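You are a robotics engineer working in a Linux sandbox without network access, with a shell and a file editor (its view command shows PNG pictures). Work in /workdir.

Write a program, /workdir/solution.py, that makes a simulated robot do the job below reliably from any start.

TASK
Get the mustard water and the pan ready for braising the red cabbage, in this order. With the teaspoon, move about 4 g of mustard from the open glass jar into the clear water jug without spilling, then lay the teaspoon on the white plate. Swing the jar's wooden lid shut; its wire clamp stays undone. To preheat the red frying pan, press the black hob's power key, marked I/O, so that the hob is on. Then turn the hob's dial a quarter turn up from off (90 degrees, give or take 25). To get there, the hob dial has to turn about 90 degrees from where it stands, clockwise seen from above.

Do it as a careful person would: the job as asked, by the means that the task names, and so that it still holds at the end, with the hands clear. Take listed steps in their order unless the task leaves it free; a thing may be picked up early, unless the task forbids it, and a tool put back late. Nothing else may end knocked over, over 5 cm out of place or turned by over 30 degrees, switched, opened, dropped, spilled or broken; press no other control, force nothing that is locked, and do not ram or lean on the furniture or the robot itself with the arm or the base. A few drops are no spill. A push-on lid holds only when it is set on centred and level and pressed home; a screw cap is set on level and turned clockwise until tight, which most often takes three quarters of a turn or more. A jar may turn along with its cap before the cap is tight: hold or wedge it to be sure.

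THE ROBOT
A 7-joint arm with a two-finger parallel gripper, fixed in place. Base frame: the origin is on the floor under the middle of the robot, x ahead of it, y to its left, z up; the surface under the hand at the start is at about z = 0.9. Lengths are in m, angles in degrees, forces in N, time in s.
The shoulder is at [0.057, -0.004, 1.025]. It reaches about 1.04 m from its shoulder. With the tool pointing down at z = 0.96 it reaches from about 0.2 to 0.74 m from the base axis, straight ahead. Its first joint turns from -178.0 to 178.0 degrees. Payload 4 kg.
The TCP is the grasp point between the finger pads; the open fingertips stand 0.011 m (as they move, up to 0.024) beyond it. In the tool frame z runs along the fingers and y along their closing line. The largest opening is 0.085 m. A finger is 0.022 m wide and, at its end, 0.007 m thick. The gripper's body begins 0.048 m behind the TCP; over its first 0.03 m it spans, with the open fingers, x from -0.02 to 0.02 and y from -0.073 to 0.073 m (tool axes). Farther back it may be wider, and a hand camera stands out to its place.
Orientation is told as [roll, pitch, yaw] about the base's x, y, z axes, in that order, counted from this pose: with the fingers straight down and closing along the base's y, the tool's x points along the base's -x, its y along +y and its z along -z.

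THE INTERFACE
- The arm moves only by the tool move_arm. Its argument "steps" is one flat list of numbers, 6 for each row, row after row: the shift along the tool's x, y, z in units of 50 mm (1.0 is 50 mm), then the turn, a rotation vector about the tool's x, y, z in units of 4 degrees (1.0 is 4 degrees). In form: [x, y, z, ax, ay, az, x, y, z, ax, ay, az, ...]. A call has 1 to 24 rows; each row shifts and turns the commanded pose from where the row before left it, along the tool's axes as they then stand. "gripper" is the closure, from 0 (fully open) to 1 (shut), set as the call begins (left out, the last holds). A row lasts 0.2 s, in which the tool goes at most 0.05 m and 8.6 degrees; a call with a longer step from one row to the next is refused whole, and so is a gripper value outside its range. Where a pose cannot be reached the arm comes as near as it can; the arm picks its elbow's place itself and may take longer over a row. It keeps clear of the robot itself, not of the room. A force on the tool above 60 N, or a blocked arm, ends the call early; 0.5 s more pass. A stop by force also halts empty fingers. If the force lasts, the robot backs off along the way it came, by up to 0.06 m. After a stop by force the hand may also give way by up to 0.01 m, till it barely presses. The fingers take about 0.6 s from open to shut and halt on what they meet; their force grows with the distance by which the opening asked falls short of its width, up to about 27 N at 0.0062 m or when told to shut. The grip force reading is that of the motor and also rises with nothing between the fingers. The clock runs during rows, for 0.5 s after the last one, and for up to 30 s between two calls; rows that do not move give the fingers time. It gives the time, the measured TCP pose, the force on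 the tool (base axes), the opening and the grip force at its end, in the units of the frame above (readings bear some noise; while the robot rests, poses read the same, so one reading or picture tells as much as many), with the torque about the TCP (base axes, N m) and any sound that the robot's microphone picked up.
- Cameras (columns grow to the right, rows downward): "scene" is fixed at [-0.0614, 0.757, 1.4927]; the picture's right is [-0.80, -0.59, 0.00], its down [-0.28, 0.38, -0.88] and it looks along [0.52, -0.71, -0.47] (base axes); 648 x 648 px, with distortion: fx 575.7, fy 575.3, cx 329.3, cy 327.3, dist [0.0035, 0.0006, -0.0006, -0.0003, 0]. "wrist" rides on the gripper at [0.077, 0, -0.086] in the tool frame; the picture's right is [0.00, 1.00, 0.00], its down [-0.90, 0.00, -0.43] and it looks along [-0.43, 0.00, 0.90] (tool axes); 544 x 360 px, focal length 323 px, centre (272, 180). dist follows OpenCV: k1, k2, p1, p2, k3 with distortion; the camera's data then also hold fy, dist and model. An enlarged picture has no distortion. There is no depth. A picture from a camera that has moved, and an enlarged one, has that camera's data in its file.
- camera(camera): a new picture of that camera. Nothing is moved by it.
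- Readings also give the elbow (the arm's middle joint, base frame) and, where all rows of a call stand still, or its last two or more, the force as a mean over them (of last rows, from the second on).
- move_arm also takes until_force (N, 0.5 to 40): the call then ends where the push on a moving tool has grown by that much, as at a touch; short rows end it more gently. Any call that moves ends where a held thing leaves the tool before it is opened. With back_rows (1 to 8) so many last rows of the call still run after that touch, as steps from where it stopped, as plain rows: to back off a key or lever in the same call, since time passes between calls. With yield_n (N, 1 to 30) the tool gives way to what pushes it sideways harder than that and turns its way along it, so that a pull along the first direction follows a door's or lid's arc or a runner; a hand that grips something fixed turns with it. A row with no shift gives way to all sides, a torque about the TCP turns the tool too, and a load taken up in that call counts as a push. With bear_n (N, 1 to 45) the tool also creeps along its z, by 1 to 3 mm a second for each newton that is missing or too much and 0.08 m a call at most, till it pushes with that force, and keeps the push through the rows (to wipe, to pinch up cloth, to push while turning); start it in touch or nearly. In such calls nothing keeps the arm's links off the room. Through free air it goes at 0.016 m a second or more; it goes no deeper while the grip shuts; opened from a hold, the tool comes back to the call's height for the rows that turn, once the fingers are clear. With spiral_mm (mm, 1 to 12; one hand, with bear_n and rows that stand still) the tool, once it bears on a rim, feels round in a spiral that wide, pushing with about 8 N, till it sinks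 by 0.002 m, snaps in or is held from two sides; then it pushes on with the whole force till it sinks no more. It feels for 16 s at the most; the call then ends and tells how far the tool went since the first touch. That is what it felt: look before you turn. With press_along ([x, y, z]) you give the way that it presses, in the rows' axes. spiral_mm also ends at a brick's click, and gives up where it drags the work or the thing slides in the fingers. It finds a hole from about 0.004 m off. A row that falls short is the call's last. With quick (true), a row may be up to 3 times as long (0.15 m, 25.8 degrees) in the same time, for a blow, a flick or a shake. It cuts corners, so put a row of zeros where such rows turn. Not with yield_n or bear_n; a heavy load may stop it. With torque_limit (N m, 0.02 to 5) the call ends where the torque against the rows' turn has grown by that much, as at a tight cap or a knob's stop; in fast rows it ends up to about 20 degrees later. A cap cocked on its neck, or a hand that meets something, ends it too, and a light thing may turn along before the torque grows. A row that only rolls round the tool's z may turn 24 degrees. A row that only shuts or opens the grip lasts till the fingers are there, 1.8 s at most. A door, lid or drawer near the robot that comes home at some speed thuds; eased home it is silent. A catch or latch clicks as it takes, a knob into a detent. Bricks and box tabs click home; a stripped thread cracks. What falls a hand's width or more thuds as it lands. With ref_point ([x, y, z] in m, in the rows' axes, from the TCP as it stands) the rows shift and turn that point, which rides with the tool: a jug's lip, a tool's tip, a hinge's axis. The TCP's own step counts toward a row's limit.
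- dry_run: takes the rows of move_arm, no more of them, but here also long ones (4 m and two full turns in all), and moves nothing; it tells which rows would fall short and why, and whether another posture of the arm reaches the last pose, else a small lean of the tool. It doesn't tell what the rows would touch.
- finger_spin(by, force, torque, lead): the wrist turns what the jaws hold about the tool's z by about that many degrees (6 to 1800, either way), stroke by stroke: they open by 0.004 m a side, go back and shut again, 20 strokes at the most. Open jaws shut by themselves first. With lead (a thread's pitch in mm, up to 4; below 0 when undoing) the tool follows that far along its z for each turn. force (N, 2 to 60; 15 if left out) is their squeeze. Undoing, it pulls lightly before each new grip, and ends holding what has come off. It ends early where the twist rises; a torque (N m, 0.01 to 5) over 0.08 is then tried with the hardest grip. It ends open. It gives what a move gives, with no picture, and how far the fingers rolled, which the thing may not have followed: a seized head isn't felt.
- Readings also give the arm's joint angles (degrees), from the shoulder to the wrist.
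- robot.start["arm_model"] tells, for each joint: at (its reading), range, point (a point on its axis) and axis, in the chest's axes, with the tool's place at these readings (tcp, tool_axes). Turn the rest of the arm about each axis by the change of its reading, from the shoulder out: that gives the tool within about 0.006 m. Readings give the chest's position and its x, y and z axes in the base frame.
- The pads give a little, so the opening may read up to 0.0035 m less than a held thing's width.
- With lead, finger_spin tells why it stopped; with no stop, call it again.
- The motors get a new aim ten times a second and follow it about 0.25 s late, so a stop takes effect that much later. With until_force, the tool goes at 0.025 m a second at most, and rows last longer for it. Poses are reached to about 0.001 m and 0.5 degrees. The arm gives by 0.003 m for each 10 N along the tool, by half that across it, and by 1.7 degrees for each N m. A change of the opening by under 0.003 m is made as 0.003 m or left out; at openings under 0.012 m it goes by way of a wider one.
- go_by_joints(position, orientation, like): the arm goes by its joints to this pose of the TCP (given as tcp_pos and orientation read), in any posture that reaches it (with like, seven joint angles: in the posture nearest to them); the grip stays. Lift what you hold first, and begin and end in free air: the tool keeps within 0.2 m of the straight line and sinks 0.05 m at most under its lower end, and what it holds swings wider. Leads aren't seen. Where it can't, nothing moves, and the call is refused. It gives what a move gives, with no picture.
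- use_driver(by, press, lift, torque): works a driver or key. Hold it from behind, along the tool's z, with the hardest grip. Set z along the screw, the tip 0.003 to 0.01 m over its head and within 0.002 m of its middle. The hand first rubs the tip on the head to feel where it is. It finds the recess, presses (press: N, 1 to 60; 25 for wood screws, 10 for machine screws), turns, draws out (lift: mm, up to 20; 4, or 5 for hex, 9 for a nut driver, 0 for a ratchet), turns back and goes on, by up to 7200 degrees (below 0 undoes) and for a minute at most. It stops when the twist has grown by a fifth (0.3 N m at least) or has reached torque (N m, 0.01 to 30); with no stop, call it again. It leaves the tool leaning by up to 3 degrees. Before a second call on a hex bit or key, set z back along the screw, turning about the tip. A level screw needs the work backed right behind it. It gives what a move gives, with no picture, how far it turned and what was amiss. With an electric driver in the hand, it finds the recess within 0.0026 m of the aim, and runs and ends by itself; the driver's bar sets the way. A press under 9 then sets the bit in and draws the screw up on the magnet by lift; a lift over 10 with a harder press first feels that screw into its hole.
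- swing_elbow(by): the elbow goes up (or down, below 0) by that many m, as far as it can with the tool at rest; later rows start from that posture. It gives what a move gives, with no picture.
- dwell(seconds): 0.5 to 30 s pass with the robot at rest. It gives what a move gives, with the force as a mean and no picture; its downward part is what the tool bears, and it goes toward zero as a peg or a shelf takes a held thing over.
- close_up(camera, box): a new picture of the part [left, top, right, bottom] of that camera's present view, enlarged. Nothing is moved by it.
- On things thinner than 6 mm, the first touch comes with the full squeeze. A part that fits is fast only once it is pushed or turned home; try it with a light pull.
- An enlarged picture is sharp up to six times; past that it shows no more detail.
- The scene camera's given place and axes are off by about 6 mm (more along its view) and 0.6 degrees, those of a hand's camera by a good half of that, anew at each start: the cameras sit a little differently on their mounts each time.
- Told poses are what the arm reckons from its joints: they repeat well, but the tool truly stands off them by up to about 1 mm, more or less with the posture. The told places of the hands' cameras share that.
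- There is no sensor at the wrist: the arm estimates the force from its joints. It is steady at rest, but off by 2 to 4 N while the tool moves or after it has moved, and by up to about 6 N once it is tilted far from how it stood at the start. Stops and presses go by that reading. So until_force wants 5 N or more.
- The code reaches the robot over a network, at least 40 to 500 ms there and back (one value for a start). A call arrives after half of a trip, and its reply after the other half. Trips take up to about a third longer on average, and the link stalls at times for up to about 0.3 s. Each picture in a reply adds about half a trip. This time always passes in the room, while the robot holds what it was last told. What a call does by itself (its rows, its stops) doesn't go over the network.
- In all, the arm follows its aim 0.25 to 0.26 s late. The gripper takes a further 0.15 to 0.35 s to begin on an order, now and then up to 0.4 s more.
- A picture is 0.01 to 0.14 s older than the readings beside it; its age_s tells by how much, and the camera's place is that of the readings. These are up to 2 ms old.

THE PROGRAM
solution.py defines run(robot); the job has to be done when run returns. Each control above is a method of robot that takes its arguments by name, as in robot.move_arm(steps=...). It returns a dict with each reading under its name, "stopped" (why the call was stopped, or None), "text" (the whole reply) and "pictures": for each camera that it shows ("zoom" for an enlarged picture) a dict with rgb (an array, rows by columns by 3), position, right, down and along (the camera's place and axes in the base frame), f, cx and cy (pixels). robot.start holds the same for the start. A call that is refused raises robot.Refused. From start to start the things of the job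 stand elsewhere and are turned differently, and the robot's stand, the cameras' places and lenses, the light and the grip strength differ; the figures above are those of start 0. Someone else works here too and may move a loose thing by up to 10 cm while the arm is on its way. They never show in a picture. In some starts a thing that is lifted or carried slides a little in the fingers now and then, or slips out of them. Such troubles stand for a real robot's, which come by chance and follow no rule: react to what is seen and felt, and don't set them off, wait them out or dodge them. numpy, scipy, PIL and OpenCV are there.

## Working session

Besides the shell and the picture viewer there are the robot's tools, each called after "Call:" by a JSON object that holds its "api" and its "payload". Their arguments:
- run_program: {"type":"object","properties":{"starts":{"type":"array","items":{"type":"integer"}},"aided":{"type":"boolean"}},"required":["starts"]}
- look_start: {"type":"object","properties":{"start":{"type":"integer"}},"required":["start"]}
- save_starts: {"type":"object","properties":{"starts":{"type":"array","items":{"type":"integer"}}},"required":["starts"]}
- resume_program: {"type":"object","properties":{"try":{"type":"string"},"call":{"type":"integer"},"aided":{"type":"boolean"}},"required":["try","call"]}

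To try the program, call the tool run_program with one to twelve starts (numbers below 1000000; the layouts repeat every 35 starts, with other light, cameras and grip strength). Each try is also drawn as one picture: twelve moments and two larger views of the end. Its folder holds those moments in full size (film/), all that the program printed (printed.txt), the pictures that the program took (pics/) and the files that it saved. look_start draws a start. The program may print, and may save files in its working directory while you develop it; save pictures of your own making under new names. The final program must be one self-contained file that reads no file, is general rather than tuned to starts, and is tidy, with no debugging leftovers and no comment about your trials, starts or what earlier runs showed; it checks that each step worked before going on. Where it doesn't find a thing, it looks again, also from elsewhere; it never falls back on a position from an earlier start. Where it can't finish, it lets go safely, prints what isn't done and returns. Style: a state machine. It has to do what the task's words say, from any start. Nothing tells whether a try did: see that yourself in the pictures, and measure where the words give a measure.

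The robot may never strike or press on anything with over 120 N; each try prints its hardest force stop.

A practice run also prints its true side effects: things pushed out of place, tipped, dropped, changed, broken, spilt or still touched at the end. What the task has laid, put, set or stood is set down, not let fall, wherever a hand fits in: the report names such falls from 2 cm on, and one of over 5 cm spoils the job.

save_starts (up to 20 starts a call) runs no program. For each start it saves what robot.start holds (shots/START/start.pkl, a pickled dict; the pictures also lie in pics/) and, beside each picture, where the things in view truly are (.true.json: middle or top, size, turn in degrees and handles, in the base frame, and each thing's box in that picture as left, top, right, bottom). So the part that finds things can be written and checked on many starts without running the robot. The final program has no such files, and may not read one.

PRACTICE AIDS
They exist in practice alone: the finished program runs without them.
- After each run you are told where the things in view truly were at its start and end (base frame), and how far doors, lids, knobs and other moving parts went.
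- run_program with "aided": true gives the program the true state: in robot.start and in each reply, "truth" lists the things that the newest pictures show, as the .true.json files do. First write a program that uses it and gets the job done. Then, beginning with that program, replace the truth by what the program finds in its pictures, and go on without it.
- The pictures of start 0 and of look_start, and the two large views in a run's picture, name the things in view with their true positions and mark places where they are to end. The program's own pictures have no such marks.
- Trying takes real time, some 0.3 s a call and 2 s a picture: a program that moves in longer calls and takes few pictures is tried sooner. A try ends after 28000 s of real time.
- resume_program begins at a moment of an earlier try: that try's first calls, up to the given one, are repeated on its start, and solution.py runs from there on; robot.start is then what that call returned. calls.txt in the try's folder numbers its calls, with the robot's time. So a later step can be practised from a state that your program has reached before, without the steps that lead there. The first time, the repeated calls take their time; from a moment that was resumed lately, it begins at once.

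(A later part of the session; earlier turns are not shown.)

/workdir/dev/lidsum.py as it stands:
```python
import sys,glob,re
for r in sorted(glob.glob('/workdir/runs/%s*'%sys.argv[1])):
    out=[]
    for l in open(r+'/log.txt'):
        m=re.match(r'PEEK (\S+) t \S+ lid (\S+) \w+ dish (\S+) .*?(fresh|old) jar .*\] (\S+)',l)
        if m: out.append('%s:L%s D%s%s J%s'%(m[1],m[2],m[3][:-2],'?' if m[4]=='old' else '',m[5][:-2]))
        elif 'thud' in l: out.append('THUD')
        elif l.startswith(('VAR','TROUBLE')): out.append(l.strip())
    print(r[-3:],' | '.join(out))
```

Call:
{"api": "run_program", "payload": {"starts": [805,806,807,808,809,810,811,812,813,814,815,816], "aided": true}}

```text
start 805: the program ran to its end; ended at 24 s after 10 calls; force stops 0; side effects: none; picture: runs/073_start805/film.png
truly, at the start (base frame, m): teaspoon middle [0.26, 0.294, 0.907], turned -101.0 degrees; clip-top mustard jar middle [0.65, 0.351, 0.957], turned -76.0 degrees; water jug middle [0.329, 0.067, 0.972], turned -115.0 degrees; side plate middle [0.344, -0.195, 0.91], turned 3.0 degrees; wooden jar lid middle [0.67, 0.272, 1.022], turned to 125.0 degrees (shut 0.0, open 125.0); hob power key middle [0.587, -0.145, 0.952], slid to -0.0 (shut 0.0, open 0.002); hob dial middle [0.587, -0.335, 0.965], turned to 0.0 degrees (shut 0.0, open 235.0); silicone turner middle [0.647, -0.015, 0.908], turned 180.0 degrees
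truly, at the end (base frame, m): teaspoon middle [0.26, 0.294, 0.907], turned -101.0 degrees; clip-top mustard jar middle [0.65, 0.351, 0.957], turned -76.0 degrees; water jug middle [0.329, 0.067, 0.972], turned -115.0 degrees; side plate middle [0.344, -0.195, 0.91], turned 3.0 degrees; wooden jar lid middle [0.65, 0.35, 1.021], turned to -0.0 degrees (shut 0.0, open 125.0); hob power key middle [0.587, -0.145, 0.952], slid to -0.0 (shut 0.0, open 0.002); hob dial middle [0.587, -0.335, 0.965], turned to 0.0 degrees (shut 0.0, open 235.0); wire clamp lever middle [0.637, 0.401, 1.017], turned to 154.9 degrees (shut 0.0, open 155.0); wire clamp loop middle [0.634, 0.413, 1.006], turned to 235.0 degrees (shut 0.0, open 235.0); wire clamp bow middle [0.63, 0.427, 1.007], slid to -0.0 (shut 0.0, open 0.009); heap of mustard middle [0.595, 0.294, 0.927]; hot dog bun middle [0.656, 0.24, 0.931]; frankfurter sausage middle [0.65, 0.247, 0.927]; little mustard dish middle [0.595, 0.293, 0.918], turned -95.0 degrees; burlap cloth middle [0.664, 0.329, 0.901], its own corners [[0.467, 0.436, 0.901], [0.617, 0.109, 0.901], [0.862, 0.222, 0.901], [0.715, 0.55, 0.901]], 100% lying open; silicone turner middle [0.647, -0.015, 0.908], turned 180.0 degrees
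truly, parts that move: wooden jar lid turns from 0 (shut) to 125 (open) degrees: 125 at the start, -0 to 125 on the way, -0 at the end; hob power key slides from 0 (shut) to 2 (open) mm: -0 at the start, -0 to -0 on the way, -0 at the end; hob dial turns from 0 (shut) to 235 (open) degrees: 0 at the start, 0 to 0 on the way, 0 at the end; wire clamp lever turns from 0 (shut) to 155 (open) degrees: 155 at the start, 154.9 to 155 on the way, 154.9 at the end; wire clamp loop turns from 0 (shut) to 235 (open) degrees: 235 at the start, 235 to 235 on the way, 235 at the end; wire clamp bow slides from 0 (shut) to 9 (open) mm: -0 at the start, -0 to -0 on the way, -0 at the end

start 806: the program ran to its end; ended at 20 s after 10 calls; force stops 0; side effects: none; picture: runs/073_start806/film.png
truly, at the start (base frame, m): teaspoon middle [0.329, 0.429, 0.907], turned 22.0 degrees; clip-top mustard jar middle [0.65, 0.351, 0.957], turned -76.0 degrees; water jug middle [0.32, 0.128, 0.972], turned -171.0 degrees; side plate middle [0.38, -0.205, 0.91], turned -172.0 degrees; wooden jar lid middle [0.67, 0.272, 1.022], turned to 125.0 degrees (shut 0.0, open 125.0); hob power key middle [0.587, -0.145, 0.952], slid to -0.0 (shut 0.0, open 0.002); hob dial middle [0.587, -0.335, 0.965], turned to 0.0 degrees (shut 0.0, open 235.0); silicone turner middle [0.647, -0.015, 0.908], turned 180.0 degrees
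truly, at the end (base frame, m): teaspoon middle [0.329, 0.429, 0.907], turned 22.0 degrees; clip-top mustard jar middle [0.65, 0.351, 0.957], turned -76.0 degrees; water jug middle [0.32, 0.128, 0.972], turned -171.0 degrees; side plate middle [0.38, -0.205, 0.91], turned -172.0 degrees; wooden jar lid middle [0.65, 0.35, 1.021], turned to -0.0 degrees (shut 0.0, open 125.0); hob power key middle [0.587, -0.145, 0.952], slid to -0.0 (shut 0.0, open 0.002); hob dial middle [0.587, -0.335, 0.965], turned to 0.0 degrees (shut 0.0, open 235.0); wire clamp lever middle [0.637, 0.401, 1.017], turned to 154.9 degrees (shut 0.0, open 155.0); wire clamp loop middle [0.634, 0.413, 1.006], turned to 235.0 degrees (shut 0.0, open 235.0); wire clamp bow middle [0.631, 0.427, 1.007], slid to -0.0 (shut 0.0, open 0.009); heap of mustard middle [0.595, 0.293, 0.927]; hot dog bun middle [0.656, 0.24, 0.931]; frankfurter sausage middle [0.65, 0.247, 0.927]; little mustard dish middle [0.595, 0.293, 0.919], turned -100.0 degrees; burlap cloth middle [0.664, 0.329, 0.901], its own corners [[0.467, 0.436, 0.901], [0.617, 0.109, 0.901], [0.862, 0.222, 0.901], [0.715, 0.55, 0.901]], 100% lying open; silicone turner middle [0.647, -0.015, 0.908], turned 180.0 degrees
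truly, parts that move: wooden jar lid turns from 0 (shut) to 125 (open) degrees: 125 at the start, -0 to 125 on the way, -0 at the end; hob power key slides from 0 (shut) to 2 (open) mm: -0 at the start, -0 to -0 on the way, -0 at the end; hob dial turns from 0 (shut) to 235 (open) degrees: 0 at the start, 0 to 0 on the way, 0 at the end; wire clamp lever turns from 0 (shut) to 155 (open) degrees: 155 at the start, 154.9 to 155 on the way, 154.9 at the end; wire clamp loop turns from 0 (shut) to 235 (open) degrees: 235 at the start, 235 to 235 on the way, 235 at the end; wire clamp bow slides from 0 (shut) to 9 (open) mm: -0 at the start, -0 to -0 on the way, -0 at the end

start 807: the program ran to its end; ended at 21 s after 10 calls; force stops 0; side effects: none; picture: runs/073_start807/film.png
truly, at the start (base frame, m): teaspoon middle [0.296, 0.474, 0.907], turned -48.0 degrees; clip-top mustard jar middle [0.65, 0.351, 0.957], turned -76.0 degrees; water jug middle [0.316, 0.108, 0.972], turned -161.0 degrees; side plate middle [0.348, -0.113, 0.91], turned -91.0 degrees; wooden jar lid middle [0.67, 0.272, 1.022], turned to 125.0 degrees (shut 0.0, open 125.0); hob power key middle [0.587, -0.145, 0.952], slid to -0.0 (shut 0.0, open 0.002); hob dial middle [0.587, -0.335, 0.965], turned to 0.0 degrees (shut 0.0, open 235.0); silicone turner middle [0.647, -0.015, 0.908], turned 180.0 degrees; heap of mustard middle [0.595, 0.294, 0.927]; little mustard dish middle [0.595, 0.293, 0.918], turned -92.0 degrees; hot dog bun middle [0.656, 0.24, 0.931]; frankfurter sausage middle [0.65, 0.247, 0.927]
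truly, at the end (base frame, m): teaspoon middle [0.296, 0.474, 0.907], turned -48.0 degrees; clip-top mustard jar middle [0.65, 0.351, 0.957], turned -76.0 degrees; water jug middle [0.316, 0.108, 0.972], turned -161.0 degrees; side plate middle [0.348, -0.113, 0.91], turned -91.0 degrees; wooden jar lid middle [0.65, 0.35, 1.021], turned to -0.0 degrees (shut 0.0, open 125.0); hob dial middle [0.587, -0.335, 0.965], turned to 0.0 degrees (shut 0.0, open 235.0); wire clamp lever middle [0.637, 0.401, 1.017], turned to 154.9 degrees (shut 0.0, open 155.0); wire clamp loop middle [0.634, 0.413, 1.006], turned to 235.0 degrees (shut 0.0, open 235.0); wire clamp bow middle [0.631, 0.427, 1.007], slid to -0.0 (shut 0.0, open 0.009); heap of mustard middle [0.595, 0.293, 0.927]; hot dog bun middle [0.656, 0.24, 0.931]; frankfurter sausage middle [0.65, 0.247, 0.927]; little mustard dish middle [0.595, 0.293, 0.918], turned -93.0 degrees; burlap cloth middle [0.664, 0.329, 0.901], its own corners [[0.467, 0.436, 0.901], [0.617, 0.109, 0.901], [0.862, 0.222, 0.901], [0.715, 0.55, 0.901]], 100% lying open; silicone turner middle [0.647, -0.015, 0.908], turned 180.0 degrees
truly, parts that move: wooden jar lid turns from 0 (shut) to 125 (open) degrees: 125 at the start, -0 to 125 on the way, -0 at the end; hob power key slides from 0 (shut) to 2 (open) mm: -0 at the start, -0 to -0 on the way, -0 at the end; hob dial turns from 0 (shut) to 235 (open) degrees: 0 at the start, 0 to 0 on the way, 0 at the end; wire clamp lever turns from 0 (shut) to 155 (open) degrees: 155 at the start, 154.9 to 155 on the way, 154.9 at the end; wire clamp loop turns from 0 (shut) to 235 (open) degrees: 235 at the start, 235 to 235 on the way, 235 at the end; wire clamp bow slides from 0 (shut)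 to 9 (open) mm: -0 at the start, -0 to -0 on the way, -0 at the end

start 808: the program ran to its end; ended at 18 s after 10 calls; force stops 0; side effects: none; picture: runs/073_start808/film.png
truly, at the start (base frame, m): teaspoon middle [0.283, 0.319, 0.907], turned 121.0 degrees; clip-top mustard jar middle [0.65, 0.351, 0.957], turned -76.0 degrees; water jug middle [0.344, 0.088, 0.972], turned -54.0 degrees; side plate middle [0.36, -0.311, 0.91], turned -38.0 degrees; wooden jar lid middle [0.67, 0.272, 1.022], turned to 125.0 degrees (shut 0.0, open 125.0); hob power key middle [0.587, -0.145, 0.952], slid to -0.0 (shut 0.0, open 0.002); hob dial middle [0.587, -0.335, 0.965], turned to 0.0 degrees (shut 0.0, open 235.0); silicone turner middle [0.647, -0.015, 0.908], turned 180.0 degrees; heap of mustard middle [0.595, 0.294, 0.927]; hot dog bun middle [0.656, 0.24, 0.931]; little mustard dish middle [0.595, 0.293, 0.918], turned -92.0 degrees; frankfurter sausage middle [0.65, 0.247, 0.927]
truly, at the end (base frame, m): teaspoon middle [0.283, 0.319, 0.907], turned 121.0 degrees; clip-top mustard jar middle [0.65, 0.351, 0.957], turned -76.0 degrees; water jug middle [0.344, 0.088, 0.972], turned -54.0 degrees; side plate middle [0.36, -0.311, 0.91], turned -38.0 degrees; wooden jar lid middle [0.65, 0.35, 1.021], turned to -0.0 degrees (shut 0.0, open 125.0); hob power key middle [0.587, -0.145, 0.952], slid to -0.0 (shut 0.0, open 0.002); hob dial middle [0.587, -0.335, 0.965], turned to 0.0 degrees (shut 0.0, open 235.0); wire clamp lever middle [0.637, 0.401, 1.017], turned to 154.8 degrees (shut 0.0, open 155.0); wire clamp loop middle [0.634, 0.413, 1.006], turned to 235.0 degrees (shut 0.0, open 235.0); wire clamp bow middle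 [0.63, 0.427, 1.007], slid to -0.0 (shut 0.0, open 0.009); heap of mustard middle [0.595, 0.293, 0.927]; hot dog bun middle [0.656, 0.24, 0.931]; frankfurter sausage middle [0.65, 0.247, 0.927]; little mustard dish middle [0.594, 0.293, 0.918], turned -95.0 degrees; burlap cloth middle [0.664, 0.329, 0.901], its own corners [[0.467, 0.436, 0.901], [0.617, 0.109, 0.901], [0.862, 0.222, 0.901], [0.715, 0.55, 0.901]], 100% lying open; silicone turner middle [0.647, -0.015, 0.908], turned 180.0 degrees
truly, parts that move: wooden jar lid turns from 0 (shut) to 125 (open) degrees: 125 at the start, -0 to 125 on the way, -0 at the end; hob power key slides from 0 (shut) to 2 (open) mm: -0 at the start, -0 to -0 on the way, -0 at the end; hob dial turns from 0 (shut) to 235 (open) degrees: 0 at the start, 0 to 0 on the way, 0 at the end; wire clamp lever turns from 0 (shut) to 155 (open) degrees: 155 at the start, 154.8 to 155 on the way, 154.8 at the end; wire clamp loop turns from 0 (shut) to 235 (open) degrees: 235 at the start, 235 to 235 on the way, 235 at the end; wire clamp bow slides from 0 (shut) to 9 (open) mm: -0 at the start, -0 to -0 on the way, -0 at the end

start 809: the program ran to its end; ended at 26 s after 10 calls; force stops 0; side effects: none; picture: runs/073_start809/film.png
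truly, at the start (base frame, m): teaspoon middle [0.372, 0.604, 0.907], turned 148.0 degrees; clip-top mustard jar middle [0.65, 0.401, 0.957], turned -76.0 degrees; water jug middle [0.378, 0.202, 0.972], turned 1.0 degrees; side plate middle [0.4, -0.192, 0.91], turned -25.0 degrees; wooden jar lid middle [0.67, 0.322, 1.022], turned to 125.0 degrees (shut 0.0, open 125.0); hob power key middle [0.587, -0.095, 0.952], slid to -0.0 (shut 0.0, open 0.002); hob dial middle [0.587, -0.285, 0.965], turned to 0.0 degrees (shut 0.0, open 235.0); silicone turner middle [0.647, 0.035, 0.908], turned -180.0 degrees
truly, at the end (base frame, m): teaspoon middle [0.372, 0.604, 0.907], turned 148.0 degrees; clip-top mustard jar middle [0.65, 0.401, 0.957], turned -76.0 degrees; water jug middle [0.378, 0.202, 0.972], turned 1.0 degrees; side plate middle [0.4, -0.192, 0.91], turned -25.0 degrees; wooden jar lid middle [0.65, 0.4, 1.021], turned to -0.0 degrees (shut 0.0, open 125.0); hob power key middle [0.587, -0.095, 0.952], slid to -0.0 (shut 0.0, open 0.002); hob dial middle [0.587, -0.285, 0.965], turned to 0.0 degrees (shut 0.0, open 235.0); wire clamp lever middle [0.637, 0.451, 1.017], turned to 154.9 degrees (shut 0.0, open 155.0); wire clamp loop middle [0.634, 0.463, 1.006], turned to 235.0 degrees (shut 0.0, open 235.0); wire clamp bow middle [0.63, 0.477, 1.007], slid to -0.0 (shut 0.0, open 0.009); heap of mustard middle [0.595, 0.344, 0.927]; hot dog bun middle [0.656, 0.29, 0.931]; frankfurter sausage middle [0.65, 0.297, 0.927]; little mustard dish middle [0.595, 0.343, 0.918], turned -93.0 degrees; burlap cloth middle [0.664, 0.379, 0.901], its own corners [[0.467, 0.486, 0.901], [0.617, 0.159, 0.901], [0.862, 0.272, 0.901], [0.715, 0.6, 0.901]], 100% lying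 open; silicone turner middle [0.647, 0.035, 0.908], turned -180.0 degrees
truly, parts that move: wooden jar lid turns from 0 (shut) to 125 (open) degrees: 125 at the start, -0 to 125 on the way, -0 at the end; hob power key slides from 0 (shut) to 2 (open) mm: -0 at the start, -0 to -0 on the way, -0 at the end; hob dial turns from 0 (shut) to 235 (open) degrees: 0 at the start, 0 to 0 on the way, 0 at the end; wire clamp lever turns from 0 (shut) to 155 (open) degrees: 155 at the start, 154.9 to 155 on the way, 154.9 at the end; wire clamp loop turns from 0 (shut) to 235 (open) degrees: 235 at the start, 235 to 235 on the way, 235 at the end; wire clamp bow slides from 0 (shut) to 9 (open) mm: -0 at the start, -0 to -0 on the way, -0 at the end

start 810: the program ran to its end; ended at 19 s after 10 calls; force stops 0; side effects: none; picture: runs/073_start810/film.png
truly, at the start (base frame, m): teaspoon middle [0.416, 0.401, 0.907], turned -95.0 degrees; clip-top mustard jar middle [0.7, 0.351, 0.957], turned -76.0 degrees; water jug middle [0.352, 0.007, 0.972], turned 100.0 degrees; side plate middle [0.439, -0.278, 0.91], turned -144.0 degrees; wooden jar lid middle [0.72, 0.272, 1.022], turned to 125.0 degrees (shut 0.0, open 125.0); hob power key middle [0.637, -0.145, 0.952], slid to -0.0 (shut 0.0, open 0.002); hob dial middle [0.637, -0.335, 0.965], turned to 0.0 degrees (shut 0.0, open 235.0); silicone turner middle [0.697, -0.015, 0.908], turned 180.0 degrees
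truly, at the end (base frame, m): teaspoon middle [0.416, 0.401, 0.907], turned -95.0 degrees; clip-top mustard jar middle [0.7, 0.351, 0.957], turned -76.0 degrees; water jug middle [0.352, 0.007, 0.972], turned 100.0 degrees; side plate middle [0.439, -0.278, 0.91], turned -144.0 degrees; wooden jar lid middle [0.7, 0.35, 1.021], turned to -0.0 degrees (shut 0.0, open 125.0); hob power key middle [0.637, -0.145, 0.952], slid to -0.0 (shut 0.0, open 0.002); hob dial middle [0.637, -0.335, 0.965], turned to 0.0 degrees (shut 0.0, open 235.0); wire clamp lever middle [0.687, 0.401, 1.017], turned to 154.4 degrees (shut 0.0, open 155.0); wire clamp loop middle [0.684, 0.413, 1.006], turned to 235.0 degrees (shut 0.0, open 235.0); wire clamp bow middle [0.681, 0.427, 1.007], slid to -0.0 (shut 0.0, open 0.009); heap of mustard middle [0.642, 0.294, 0.927]; hot dog bun middle [0.706, 0.24, 0.931]; frankfurter sausage middle [0.7, 0.247, 0.927]; little mustard dish middle [0.641, 0.294, 0.918], turned -172.0 degrees; burlap cloth middle [0.714, 0.329, 0.901], its own corners [[0.517, 0.436, 0.901], [0.667, 0.109, 0.901], [0.912, 0.222, 0.901], [0.765, 0.55, 0.901]], 100% lying open; red cabbage shred middle [0.976, 0.099, 0.938], turned -142.0 degrees
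truly, parts that move: wooden jar lid turns from 0 (shut) to 125 (open) degrees: 125 at the start, -0 to 125 on the way, -0 at the end; hob power key slides from 0 (shut) to 2 (open) mm: -0 at the start, -0 to -0 on the way, -0 at the end; hob dial turns from 0 (shut) to 235 (open) degrees: 0 at the start, 0 to 0 on the way, 0 at the end; wire clamp lever turns from 0 (shut) to 155 (open) degrees: 155 at the start, 154.4 to 155 on the way, 154.4 at the end; wire clamp loop turns from 0 (shut) to 235 (open) degrees: 235 at the start, 235 to 235 on the way, 235 at the end; wire clamp bow slides from 0 (shut) to 9 (open) mm: -0 at the start, -0 to -0 on the way, -0 at the end

start 811: the program ran to its end; ended at 20 s after 10 calls; force stops 0; side effects: none; picture: runs/073_start811/film.png
truly, at the start (base frame, m): teaspoon middle [0.299, 0.5, 0.907], turned -66.0 degrees; clip-top mustard jar middle [0.65, 0.401, 0.957], turned -76.0 degrees; water jug middle [0.318, 0.043, 0.972], turned -23.0 degrees; side plate middle [0.364, -0.321, 0.91], turned 33.0 degrees; wooden jar lid middle [0.67, 0.322, 1.022], turned to 125.0 degrees (shut 0.0, open 125.0); hob power key middle [0.587, -0.095, 0.952], slid to -0.0 (shut 0.0, open 0.002); hob dial middle [0.587, -0.285, 0.965], turned to 0.0 degrees (shut 0.0, open 235.0); silicone turner middle [0.648, 0.035, 0.908], turned 180.0 degrees
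truly, at the end (base frame, m): teaspoon middle [0.299, 0.5, 0.907], turned -66.0 degrees; clip-top mustard jar middle [0.65, 0.401, 0.957], turned -76.0 degrees; water jug middle [0.318, 0.043, 0.972], turned -23.0 degrees; side plate middle [0.364, -0.321, 0.91], turned 33.0 degrees; wooden jar lid middle [0.65, 0.4, 1.021], turned to -0.0 degrees (shut 0.0, open 125.0); hob dial middle [0.587, -0.285, 0.965], turned to 0.0 degrees (shut 0.0, open 235.0); wire clamp lever middle [0.637, 0.451, 1.017], turned to 154.4 degrees (shut 0.0, open 155.0); wire clamp loop middle [0.634, 0.463, 1.006], turned to 235.0 degrees (shut 0.0, open 235.0); wire clamp bow middle [0.631, 0.477, 1.007], slid to -0.0 (shut 0.0, open 0.009); heap of mustard middle [0.591, 0.344, 0.927]; hot dog bun middle [0.656, 0.29, 0.931]; frankfurter sausage middle [0.65, 0.297, 0.927]; little mustard dish middle [0.59, 0.344, 0.918], turned -140.0 degrees; burlap cloth middle [0.664, 0.379, 0.901], its own corners [[0.467, 0.486, 0.901], [0.617, 0.159, 0.901], [0.862, 0.272, 0.901], [0.715, 0.6, 0.901]], 100% lying open; silicone turner middle [0.648, 0.035, 0.908], turned 180.0 degrees
truly, parts that move: wooden jar lid turns from 0 (shut) to 125 (open) degrees: 125 at the start, -0 to 125 on the way, -0 at the end; hob power key slides from 0 (shut) to 2 (open) mm: -0 at the start, -0 to -0 on the way, -0 at the end; hob dial turns from 0 (shut) to 235 (open) degrees: 0 at the start, 0 to 0 on the way, 0 at the end; wire clamp lever turns from 0 (shut) to 155 (open) degrees: 155 at the start, 154.4 to 155 on the way, 154.4 at the end; wire clamp loop turns from 0 (shut) to 235 (open) degrees: 235 at the start, 235 to 235 on the way, 235 at the end; wire clamp bow slides from 0 (shut) to 9 (open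) mm: -0 at the start, -0 to -0 on the way, -0 at the end

start 812: the program ran to its end; ended at 18 s after 10 calls; force stops 0; side effects: none; picture: runs/073_start812/film.png
truly, at the start (base frame, m): teaspoon middle [0.241, 0.399, 0.907], turned 85.0 degrees; clip-top mustard jar middle [0.65, 0.351, 0.957], turned -76.0 degrees; water jug middle [0.334, 0.111, 0.972], turned 121.0 degrees; side plate middle [0.362, -0.226, 0.91], turned 35.0 degrees; wooden jar lid middle [0.67, 0.272, 1.022], turned to 125.0 degrees (shut 0.0, open 125.0); hob power key middle [0.587, -0.145, 0.952], slid to -0.0 (shut 0.0, open 0.002); hob dial middle [0.587, -0.335, 0.965], turned to 0.0 degrees (shut 0.0, open 235.0); silicone turner middle [0.647, -0.015, 0.908], turned 180.0 degrees
truly, at the end (base frame, m): teaspoon middle [0.241, 0.399, 0.907], turned 85.0 degrees; clip-top mustard jar middle [0.65, 0.35, 0.957], turned -76.0 degrees; water jug middle [0.334, 0.111, 0.972], turned 121.0 degrees; side plate middle [0.362, -0.226, 0.91], turned 35.0 degrees; wooden jar lid middle [0.65, 0.349, 1.021], turned to -0.0 degrees (shut 0.0, open 125.0); hob dial middle [0.587, -0.335, 0.965], turned to 0.0 degrees (shut 0.0, open 235.0); wire clamp lever middle [0.637, 0.401, 1.017], turned to 154.8 degrees (shut 0.0, open 155.0); wire clamp loop middle [0.634, 0.413, 1.006], turned to 235.0 degrees (shut 0.0, open 235.0); wire clamp bow middle [0.631, 0.427, 1.007], slid to -0.0 (shut 0.0, open 0.009); heap of mustard middle [0.595, 0.293, 0.927]; hot dog bun middle [0.656, 0.24, 0.931]; frankfurter sausage middle [0.65, 0.247, 0.927]; little mustard dish middle [0.595, 0.293, 0.918], turned -97.0 degrees; burlap cloth middle [0.664, 0.329,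 0.901], its own corners [[0.467, 0.436, 0.901], [0.617, 0.109, 0.901], [0.862, 0.222, 0.901], [0.715, 0.55, 0.901]], 100% lying open; silicone turner middle [0.647, -0.015, 0.908], turned 180.0 degrees; red cabbage shred middle [0.925, 0.078, 0.959], turned -137.0 degrees
truly, parts that move: wooden jar lid turns from 0 (shut) to 125 (open) degrees: 125 at the start, -0 to 125 on the way, -0 at the end; hob power key slides from 0 (shut) to 2 (open) mm: -0 at the start, -0 to -0 on the way, -0 at the end; hob dial turns from 0 (shut) to 235 (open) degrees: 0 at the start, 0 to 0 on the way, 0 at the end; wire clamp lever turns from 0 (shut) to 155 (open) degrees: 155 at the start, 154.8 to 155 on the way, 154.8 at the end; wire clamp loop turns from 0 (shut) to 235 (open) degrees: 235 at the start, 235 to 235 on the way, 235 at the end; wire clamp bow slides from 0 (shut) to 9 (open) mm: -0 at the start, -0 to -0 on the way, -0 at the end

start 813: the program ran to its end; ended at 20 s after 10 calls; force stops 0; side effects: none; picture: runs/073_start813/film.png
truly, at the start (base frame, m): teaspoon middle [0.232, 0.472, 0.907], turned 56.0 degrees; clip-top mustard jar middle [0.65, 0.401, 0.957], turned -76.0 degrees; water jug middle [0.346, 0.157, 0.972], turned 158.0 degrees; side plate middle [0.35, -0.187, 0.91], turned 99.0 degrees; wooden jar lid middle [0.67, 0.322, 1.022], turned to 125.0 degrees (shut 0.0, open 125.0); hob power key middle [0.587, -0.095, 0.952], slid to -0.0 (shut 0.0, open 0.002); hob dial middle [0.587, -0.285, 0.965], turned to 0.0 degrees (shut 0.0, open 235.0); silicone turner middle [0.648, 0.035, 0.908], turned 180.0 degrees
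truly, at the end (base frame, m): teaspoon middle [0.232, 0.472, 0.907], turned 56.0 degrees; clip-top mustard jar middle [0.65, 0.401, 0.957], turned -76.0 degrees; water jug middle [0.346, 0.157, 0.972], turned 158.0 degrees; side plate middle [0.35, -0.187, 0.91], turned 99.0 degrees; wooden jar lid middle [0.65, 0.4, 1.021], turned to -0.0 degrees (shut 0.0, open 125.0); hob power key middle [0.587, -0.095, 0.952], slid to -0.0 (shut 0.0, open 0.002); hob dial middle [0.587, -0.285, 0.965], turned to 0.0 degrees (shut 0.0, open 235.0); wire clamp lever middle [0.637, 0.451, 1.017], turned to 154.4 degrees (shut 0.0, open 155.0); wire clamp loop middle [0.634, 0.463, 1.006], turned to 235.0 degrees (shut 0.0, open 235.0); wire clamp bow middle [0.631, 0.477, 1.007], slid to -0.0 (shut 0.0, open 0.009); heap of mustard middle [0.593, 0.344, 0.927]; hot dog bun middle [0.656, 0.29, 0.931]; frankfurter sausage middle [0.65, 0.297, 0.927]; little mustard dish middle [0.594, 0.344, 0.918], turned 77.0 degrees; burlap cloth middle [0.664, 0.379, 0.901], its own corners [[0.467, 0.486, 0.901], [0.617, 0.159, 0.901], [0.862, 0.272, 0.901], [0.715, 0.6, 0.901]], 100% lying open; silicone turner middle [0.648, 0.035, 0.908], turned 180.0 degrees
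truly, parts that move: wooden jar lid turns from 0 (shut) to 125 (open) degrees: 125 at the start, -0 to 125 on the way, -0 at the end; hob power key slides from 0 (shut) to 2 (open) mm: -0 at the start, -0 to -0 on the way, -0 at the end; hob dial turns from 0 (shut) to 235 (open) degrees: 0 at the start, 0 to 0 on the way, 0 at the end; wire clamp lever turns from 0 (shut) to 155 (open) degrees: 155 at the start, 154.4 to 155 on the way, 154.4 at the end; wire clamp loop turns from 0 (shut) to 235 (open) degrees: 235 at the start, 235 to 235 on the way, 235 at the end; wire clamp bow slides from 0 (shut) to 9 (open) mm: -0 at the start, -0 to -0 on the way, -0 at the end

start 814: the program ran to its end; ended at 15 s after 9 calls; force stops 0; side effects: none; picture: runs/073_start814/film.png
truly, at the start (base frame, m): teaspoon middle [0.406, 0.401, 0.907], turned 96.0 degrees; clip-top mustard jar middle [0.65, 0.351, 0.957], turned -76.0 degrees; water jug middle [0.366, 0.105, 0.972], turned -94.0 degrees; side plate middle [0.371, -0.192, 0.91], turned 174.0 degrees; wooden jar lid middle [0.67, 0.272, 1.022], turned to 125.0 degrees (shut 0.0, open 125.0); hob power key middle [0.587, -0.145, 0.952], slid to -0.0 (shut 0.0, open 0.002); hob dial middle [0.587, -0.335, 0.965], turned to 0.0 degrees (shut 0.0, open 235.0); heap of mustard middle [0.595, 0.294, 0.927]; little mustard dish middle [0.595, 0.293, 0.918], turned -92.0 degrees; frankfurter sausage middle [0.65, 0.247, 0.927]; wire clamp lever middle [0.637, 0.401, 1.017], turned to 155.0 degrees (shut 0.0, open 155.0); hot dog bun middle [0.656, 0.24, 0.931]; wire clamp bow middle [0.63, 0.427, 1.007], slid to -0.0 (shut 0.0, open 0.009)
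truly, at the end (base frame, m): teaspoon middle [0.406, 0.401, 0.907], turned 96.0 degrees; clip-top mustard jar middle [0.65, 0.351, 0.957], turned -76.0 degrees; water jug middle [0.366, 0.105, 0.972], turned -94.0 degrees; side plate middle [0.371, -0.192, 0.91], turned 174.0 degrees; wooden jar lid middle [0.65, 0.35, 1.021], turned to -0.0 degrees (shut 0.0, open 125.0); hob power key middle [0.587, -0.145, 0.952], slid to -0.0 (shut 0.0, open 0.002); hob dial middle [0.587, -0.335, 0.965], turned to 0.0 degrees (shut 0.0, open 235.0); wire clamp lever middle [0.637, 0.401, 1.017], turned to 154.4 degrees (shut 0.0, open 155.0); wire clamp loop middle [0.634, 0.413, 1.006], turned to 235.0 degrees (shut 0.0, open 235.0); wire clamp bow middle [0.63, 0.427, 1.007], slid to -0.0 (shut 0.0, open 0.009); heap of mustard middle [0.592, 0.294, 0.927]; hot dog bun middle [0.656, 0.24, 0.931]; frankfurter sausage middle [0.65, 0.247, 0.927]; little mustard dish middle [0.592, 0.294, 0.918], turned -47.0 degrees; burlap cloth middle [0.664, 0.329, 0.901], its own corners [[0.467, 0.436, 0.901], [0.617, 0.109, 0.901], [0.862, 0.222, 0.901], [0.715, 0.55, 0.901]], 100% lying open; silicone turner middle [0.647, -0.015, 0.908], turned 180.0 degrees
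truly, parts that move: wooden jar lid turns from 0 (shut) to 125 (open) degrees: 125 at the start, -0 to 125 on the way, -0 at the end; hob power key slides from 0 (shut) to 2 (open) mm: -0 at the start, -0 to -0 on the way, -0 at the end; hob dial turns from 0 (shut) to 235 (open) degrees: 0 at the start, 0 to 0 on the way, 0 at the end; wire clamp lever turns from 0 (shut) to 155 (open) degrees: 155 at the start, 154.4 to 155 on the way, 154.4 at the end; wire clamp bow slides from 0 (shut) to 9 (open) mm: -0 at the start, -0 to -0 on the way, -0 at the end; wire clamp loop turns from 0 (shut) to 235 (open) degrees: 235 at the start, 235 to 235 on the way, 235 at the end

start 815: the program ran to its end; ended at 15 s after 9 calls; force stops 0; side effects: none; picture: runs/073_start815/film.png
truly, at the start (base frame, m): teaspoon middle [0.343, 0.405, 0.907], turned 142.0 degrees; clip-top mustard jar middle [0.65, 0.351, 0.957], turned -76.0 degrees; water jug middle [0.327, 0.206, 0.972], turned -13.0 degrees; side plate middle [0.393, -0.252, 0.91], turned 13.0 degrees; wooden jar lid middle [0.67, 0.272, 1.022], turned to 125.0 degrees (shut 0.0, open 125.0); hob power key middle [0.587, -0.145, 0.952], slid to -0.0 (shut 0.0, open 0.002); hob dial middle [0.587, -0.335, 0.965], turned to 0.0 degrees (shut 0.0, open 235.0); heap of mustard middle [0.595, 0.294, 0.927]; wire clamp lever middle [0.637, 0.401, 1.017], turned to 155.0 degrees (shut 0.0, open 155.0); little mustard dish middle [0.595, 0.293, 0.918], turned -92.0 degrees; wire clamp loop middle [0.634, 0.413, 1.006], turned to 235.0 degrees (shut 0.0, open 235.0); wire clamp bow middle [0.63, 0.427, 1.007], slid to -0.0 (shut 0.0, open 0.009)
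truly, at the end (base frame, m): teaspoon middle [0.343, 0.405, 0.907], turned 142.0 degrees; clip-top mustard jar middle [0.65, 0.351, 0.957], turned -76.0 degrees; water jug middle [0.327, 0.206, 0.972], turned -13.0 degrees; side plate middle [0.393, -0.252, 0.91], turned 13.0 degrees; wooden jar lid middle [0.65, 0.35, 1.021], turned to -0.0 degrees (shut 0.0, open 125.0); hob power key middle [0.587, -0.145, 0.952], slid to -0.0 (shut 0.0, open 0.002); hob dial middle [0.587, -0.335, 0.965], turned to 0.0 degrees (shut 0.0, open 235.0); wire clamp lever middle [0.637, 0.401, 1.017], turned to 154.5 degrees (shut 0.0, open 155.0); wire clamp loop middle [0.634, 0.413, 1.006], turned to 235.0 degrees (shut 0.0, open 235.0); wire clamp bow middle [0.631, 0.427, 1.007], slid to -0.0 (shut 0.0, open 0.009); heap of mustard middle [0.592, 0.297, 0.927]; hot dog bun middle [0.656, 0.24, 0.931]; frankfurter sausage middle [0.65, 0.247, 0.927]; little mustard dish middle [0.592, 0.297, 0.918], turned 177.0 degrees; burlap cloth middle [0.664, 0.329, 0.901], its own corners [[0.467, 0.436, 0.901], [0.617, 0.109, 0.901], [0.862, 0.222, 0.901], [0.715, 0.55, 0.901]], 100% lying open; red cabbage shred middle [0.926, 0.099, 0.938], turned -142.0 degrees
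truly, parts that move: wooden jar lid turns from 0 (shut) to 125 (open) degrees: 125 at the start, -0 to 125 on the way, -0 at the end; hob power key slides from 0 (shut) to 2 (open) mm: -0 at the start, -0 to -0 on the way, -0 at the end; hob dial turns from 0 (shut) to 235 (open) degrees: 0 at the start, 0 to 0 on the way, 0 at the end; wire clamp lever turns from 0 (shut) to 155 (open) degrees: 155 at the start, 154.5 to 155 on the way, 154.5 at the end; wire clamp loop turns from 0 (shut) to 235 (open) degrees: 235 at the start, 235 to 235 on the way, 235 at the end; wire clamp bow slides from 0 (shut) to 9 (open) mm: -0 at the start, -0 to -0 on the way, -0 at the end

start 816: the program ran to its end; ended at 17 s after 10 calls; force stops 0; side effects: none; picture: runs/073_start816/film.png
truly, at the start (base frame, m): teaspoon middle [0.435, 0.257, 0.907], turned -21.0 degrees; clip-top mustard jar middle [0.7, 0.301, 0.957], turned -76.0 degrees; water jug middle [0.343, -0.015, 0.972], turned -101.0 degrees; side plate middle [0.437, -0.247, 0.91], turned -99.0 degrees; wooden jar lid middle [0.72, 0.222, 1.022], turned to 125.0 degrees (shut 0.0, open 125.0); hob power key middle [0.637, -0.195, 0.952], slid to -0.0 (shut 0.0, open 0.002); hob dial middle [0.637, -0.385, 0.965], turned to 0.0 degrees (shut 0.0, open 235.0); heap of mustard middle [0.645, 0.244, 0.927]; little mustard dish middle [0.645, 0.243, 0.918], turned -92.0 degrees; wire clamp lever middle [0.687, 0.351, 1.017], turned to 155.0 degrees (shut 0.0, open 155.0); frankfurter sausage middle [0.7, 0.197, 0.927]; hot dog bun middle [0.706, 0.19, 0.931]
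truly, at the end (base frame, m): teaspoon middle [0.435, 0.257, 0.907], turned -21.0 degrees; clip-top mustard jar middle [0.7, 0.3, 0.957], turned -76.0 degrees; water jug middle [0.343, -0.015, 0.972], turned -101.0 degrees; side plate middle [0.437, -0.247, 0.91], turned -99.0 degrees; wooden jar lid middle [0.7, 0.299, 1.021], turned to -0.0 degrees (shut 0.0, open 125.0); hob power key middle [0.637, -0.195, 0.952], slid to -0.0 (shut 0.0, open 0.002); hob dial middle [0.637, -0.385, 0.965], turned to 0.0 degrees (shut 0.0, open 235.0); wire clamp lever middle [0.687, 0.35, 1.017], turned to 154.8 degrees (shut 0.0, open 155.0); wire clamp loop middle [0.684, 0.362, 1.006], turned to 235.0 degrees (shut 0.0, open 235.0); wire clamp bow middle [0.681, 0.376, 1.007], slid to -0.0 (shut 0.0, open 0.009); heap of mustard middle [0.645, 0.244, 0.927]; hot dog bun middle [0.706, 0.19, 0.931]; frankfurter sausage middle [0.7, 0.197, 0.927]; little mustard dish middle [0.645, 0.243, 0.918], turned -95.0 degrees; burlap cloth middle [0.714, 0.279, 0.901], its own corners [[0.517, 0.386, 0.901], [0.667, 0.059, 0.901], [0.912, 0.172, 0.901], [0.765, 0.5, 0.901]], 100% lying open; silicone turner middle [0.697, -0.065, 0.908], turned 180.0 degrees
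truly, parts that move: wooden jar lid turns from 0 (shut) to 125 (open) degrees: 125 at the start, -0 to 125 on the way, -0 at the end; hob power key slides from 0 (shut) to 2 (open) mm: -0 at the start, -0 to -0 on the way, -0 at the end; hob dial turns from 0 (shut) to 235 (open) degrees: 0 at the start, 0 to 0 on the way, 0 at the end; wire clamp lever turns from 0 (shut) to 155 (open) degrees: 155 at the start, 154.8 to 155 on the way, 154.8 at the end; wire clamp bow slides from 0 (shut) to 9 (open) mm: -0 at the start, -0 to -0 on the way, -0 at the end; wire clamp loop turns from 0 (shut) to 235 (open) degrees: 235 at the start, 235 to 235 on the way, 235 at the end
```

```bash
cd /workdir && cp final_047.py solution.py; python3 dev/lidsum.py 073
```

```text
805 before:L126 D-92 J-76 | THUD | 35:L-0 D-95 J-76 | end:L-0 D-95 J-76
806 before:L126 D-92 J-76 | THUD | 35:L-0 D-100 J-76 | end:L-0 D-100 J-76
807 before:L126 D-92 J-76 | THUD | 35:L-0 D-93 J-76 | end:L-0 D-93 J-76
808 before:L126 D-92 J-76 | THUD | 35:L-0 D-95 J-76 | end:L-0 D-95 J-76
809 before:L126 D-92 J-76 | THUD | 35:L-0 D-93 J-76 | end:L-0 D-93 J-76
810 before:L126 D-92 J-76 | THUD | 35:L-0 D-135 J-76 | end:L-0 D-136 J-76
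811 before:L126 D-92 J-76 | THUD | 35:L-0 D40 J-76 | end:L-0 D-131 J-76
812 before:L126 D-92 J-76 | THUD | 35:L0 D-97 J-76 | end:L0 D-97 J-76
813 before:L126 D-92 J-76 | THUD | 35:L-0 D134 J-76 | end:L-0 D131 J-76
814 before:L126 D-92 J-76 | THUD | 35:L-0 D-71 J-76 | end:L-0 D-39 J-76
815 before:L126 D-92 J-76 | THUD | 35:L-0 D-48 J-76 | end:L-0 D-172 J-76
816 before:L126 D-92 J-76 | THUD | 35:L0 D-95 J-76 | end:L0 D-95 J-76
```

```bash
cd /workdir && md5sum solution.py final_047.py && wc -l solution.py && ls && ls dev | head -100
```

```text
94477370ced0b6828b6d6e52e470b8e7  solution.py
94477370ced0b6828b6d6e52e470b8e7  final_047.py
1568 solution.py
__pycache__
build.sh
dev
final_047.py
pics
runs
shots
solution.py
src
start0
view
a1.py
base_old.py
blobs.pkl
bowls.pkl
burn.py
cage.py
cage2.py
cage3.py
clear.py
dish1.py
e1.py
e2.py
e3.py
e4.py
e5.py
e6.py
e7.py
f1.py
f2.py
f3.py
f4.py
final_check.py
final_check10.py
final_check11.py
final_check2.py
final_check3.py
final_check4.py
final_check5.py
final_check6.py
final_check7.py
final_check8.py
final_check9.py
fobs.pkl
hook.py
kin.py
lib.py
lidsum.py
lidsum.sh
m1.py
m2.py
mont.py
pl.py
rests.pkl
sim.py
src_044
src_047
summ.py
t1.py
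t10.py
t100.py
t101.py
t102.out
t102.py
t103.pkl
t103.py
t104.py
t105.py
t106.py
t107.out
t107.py
t108.py
t109.out
t109.py
t11.py
t12.py
t13.py
t14.py
t15.py
t16.py
t17.py
t18.py
t19.py
t2.py
t20.py
t21.py
t3.py
t4.py
t40.py
t41.py
t42.py
t43.py
t44.py
t45.py
t46.py
t47.py
t48.py
t49.py
t5.py
t50.py
t51.py
t52.py
t53.py
t54.py
t55.py
t56.py
t57.py
t58.py
t59.py
t6.py
t60.py
```

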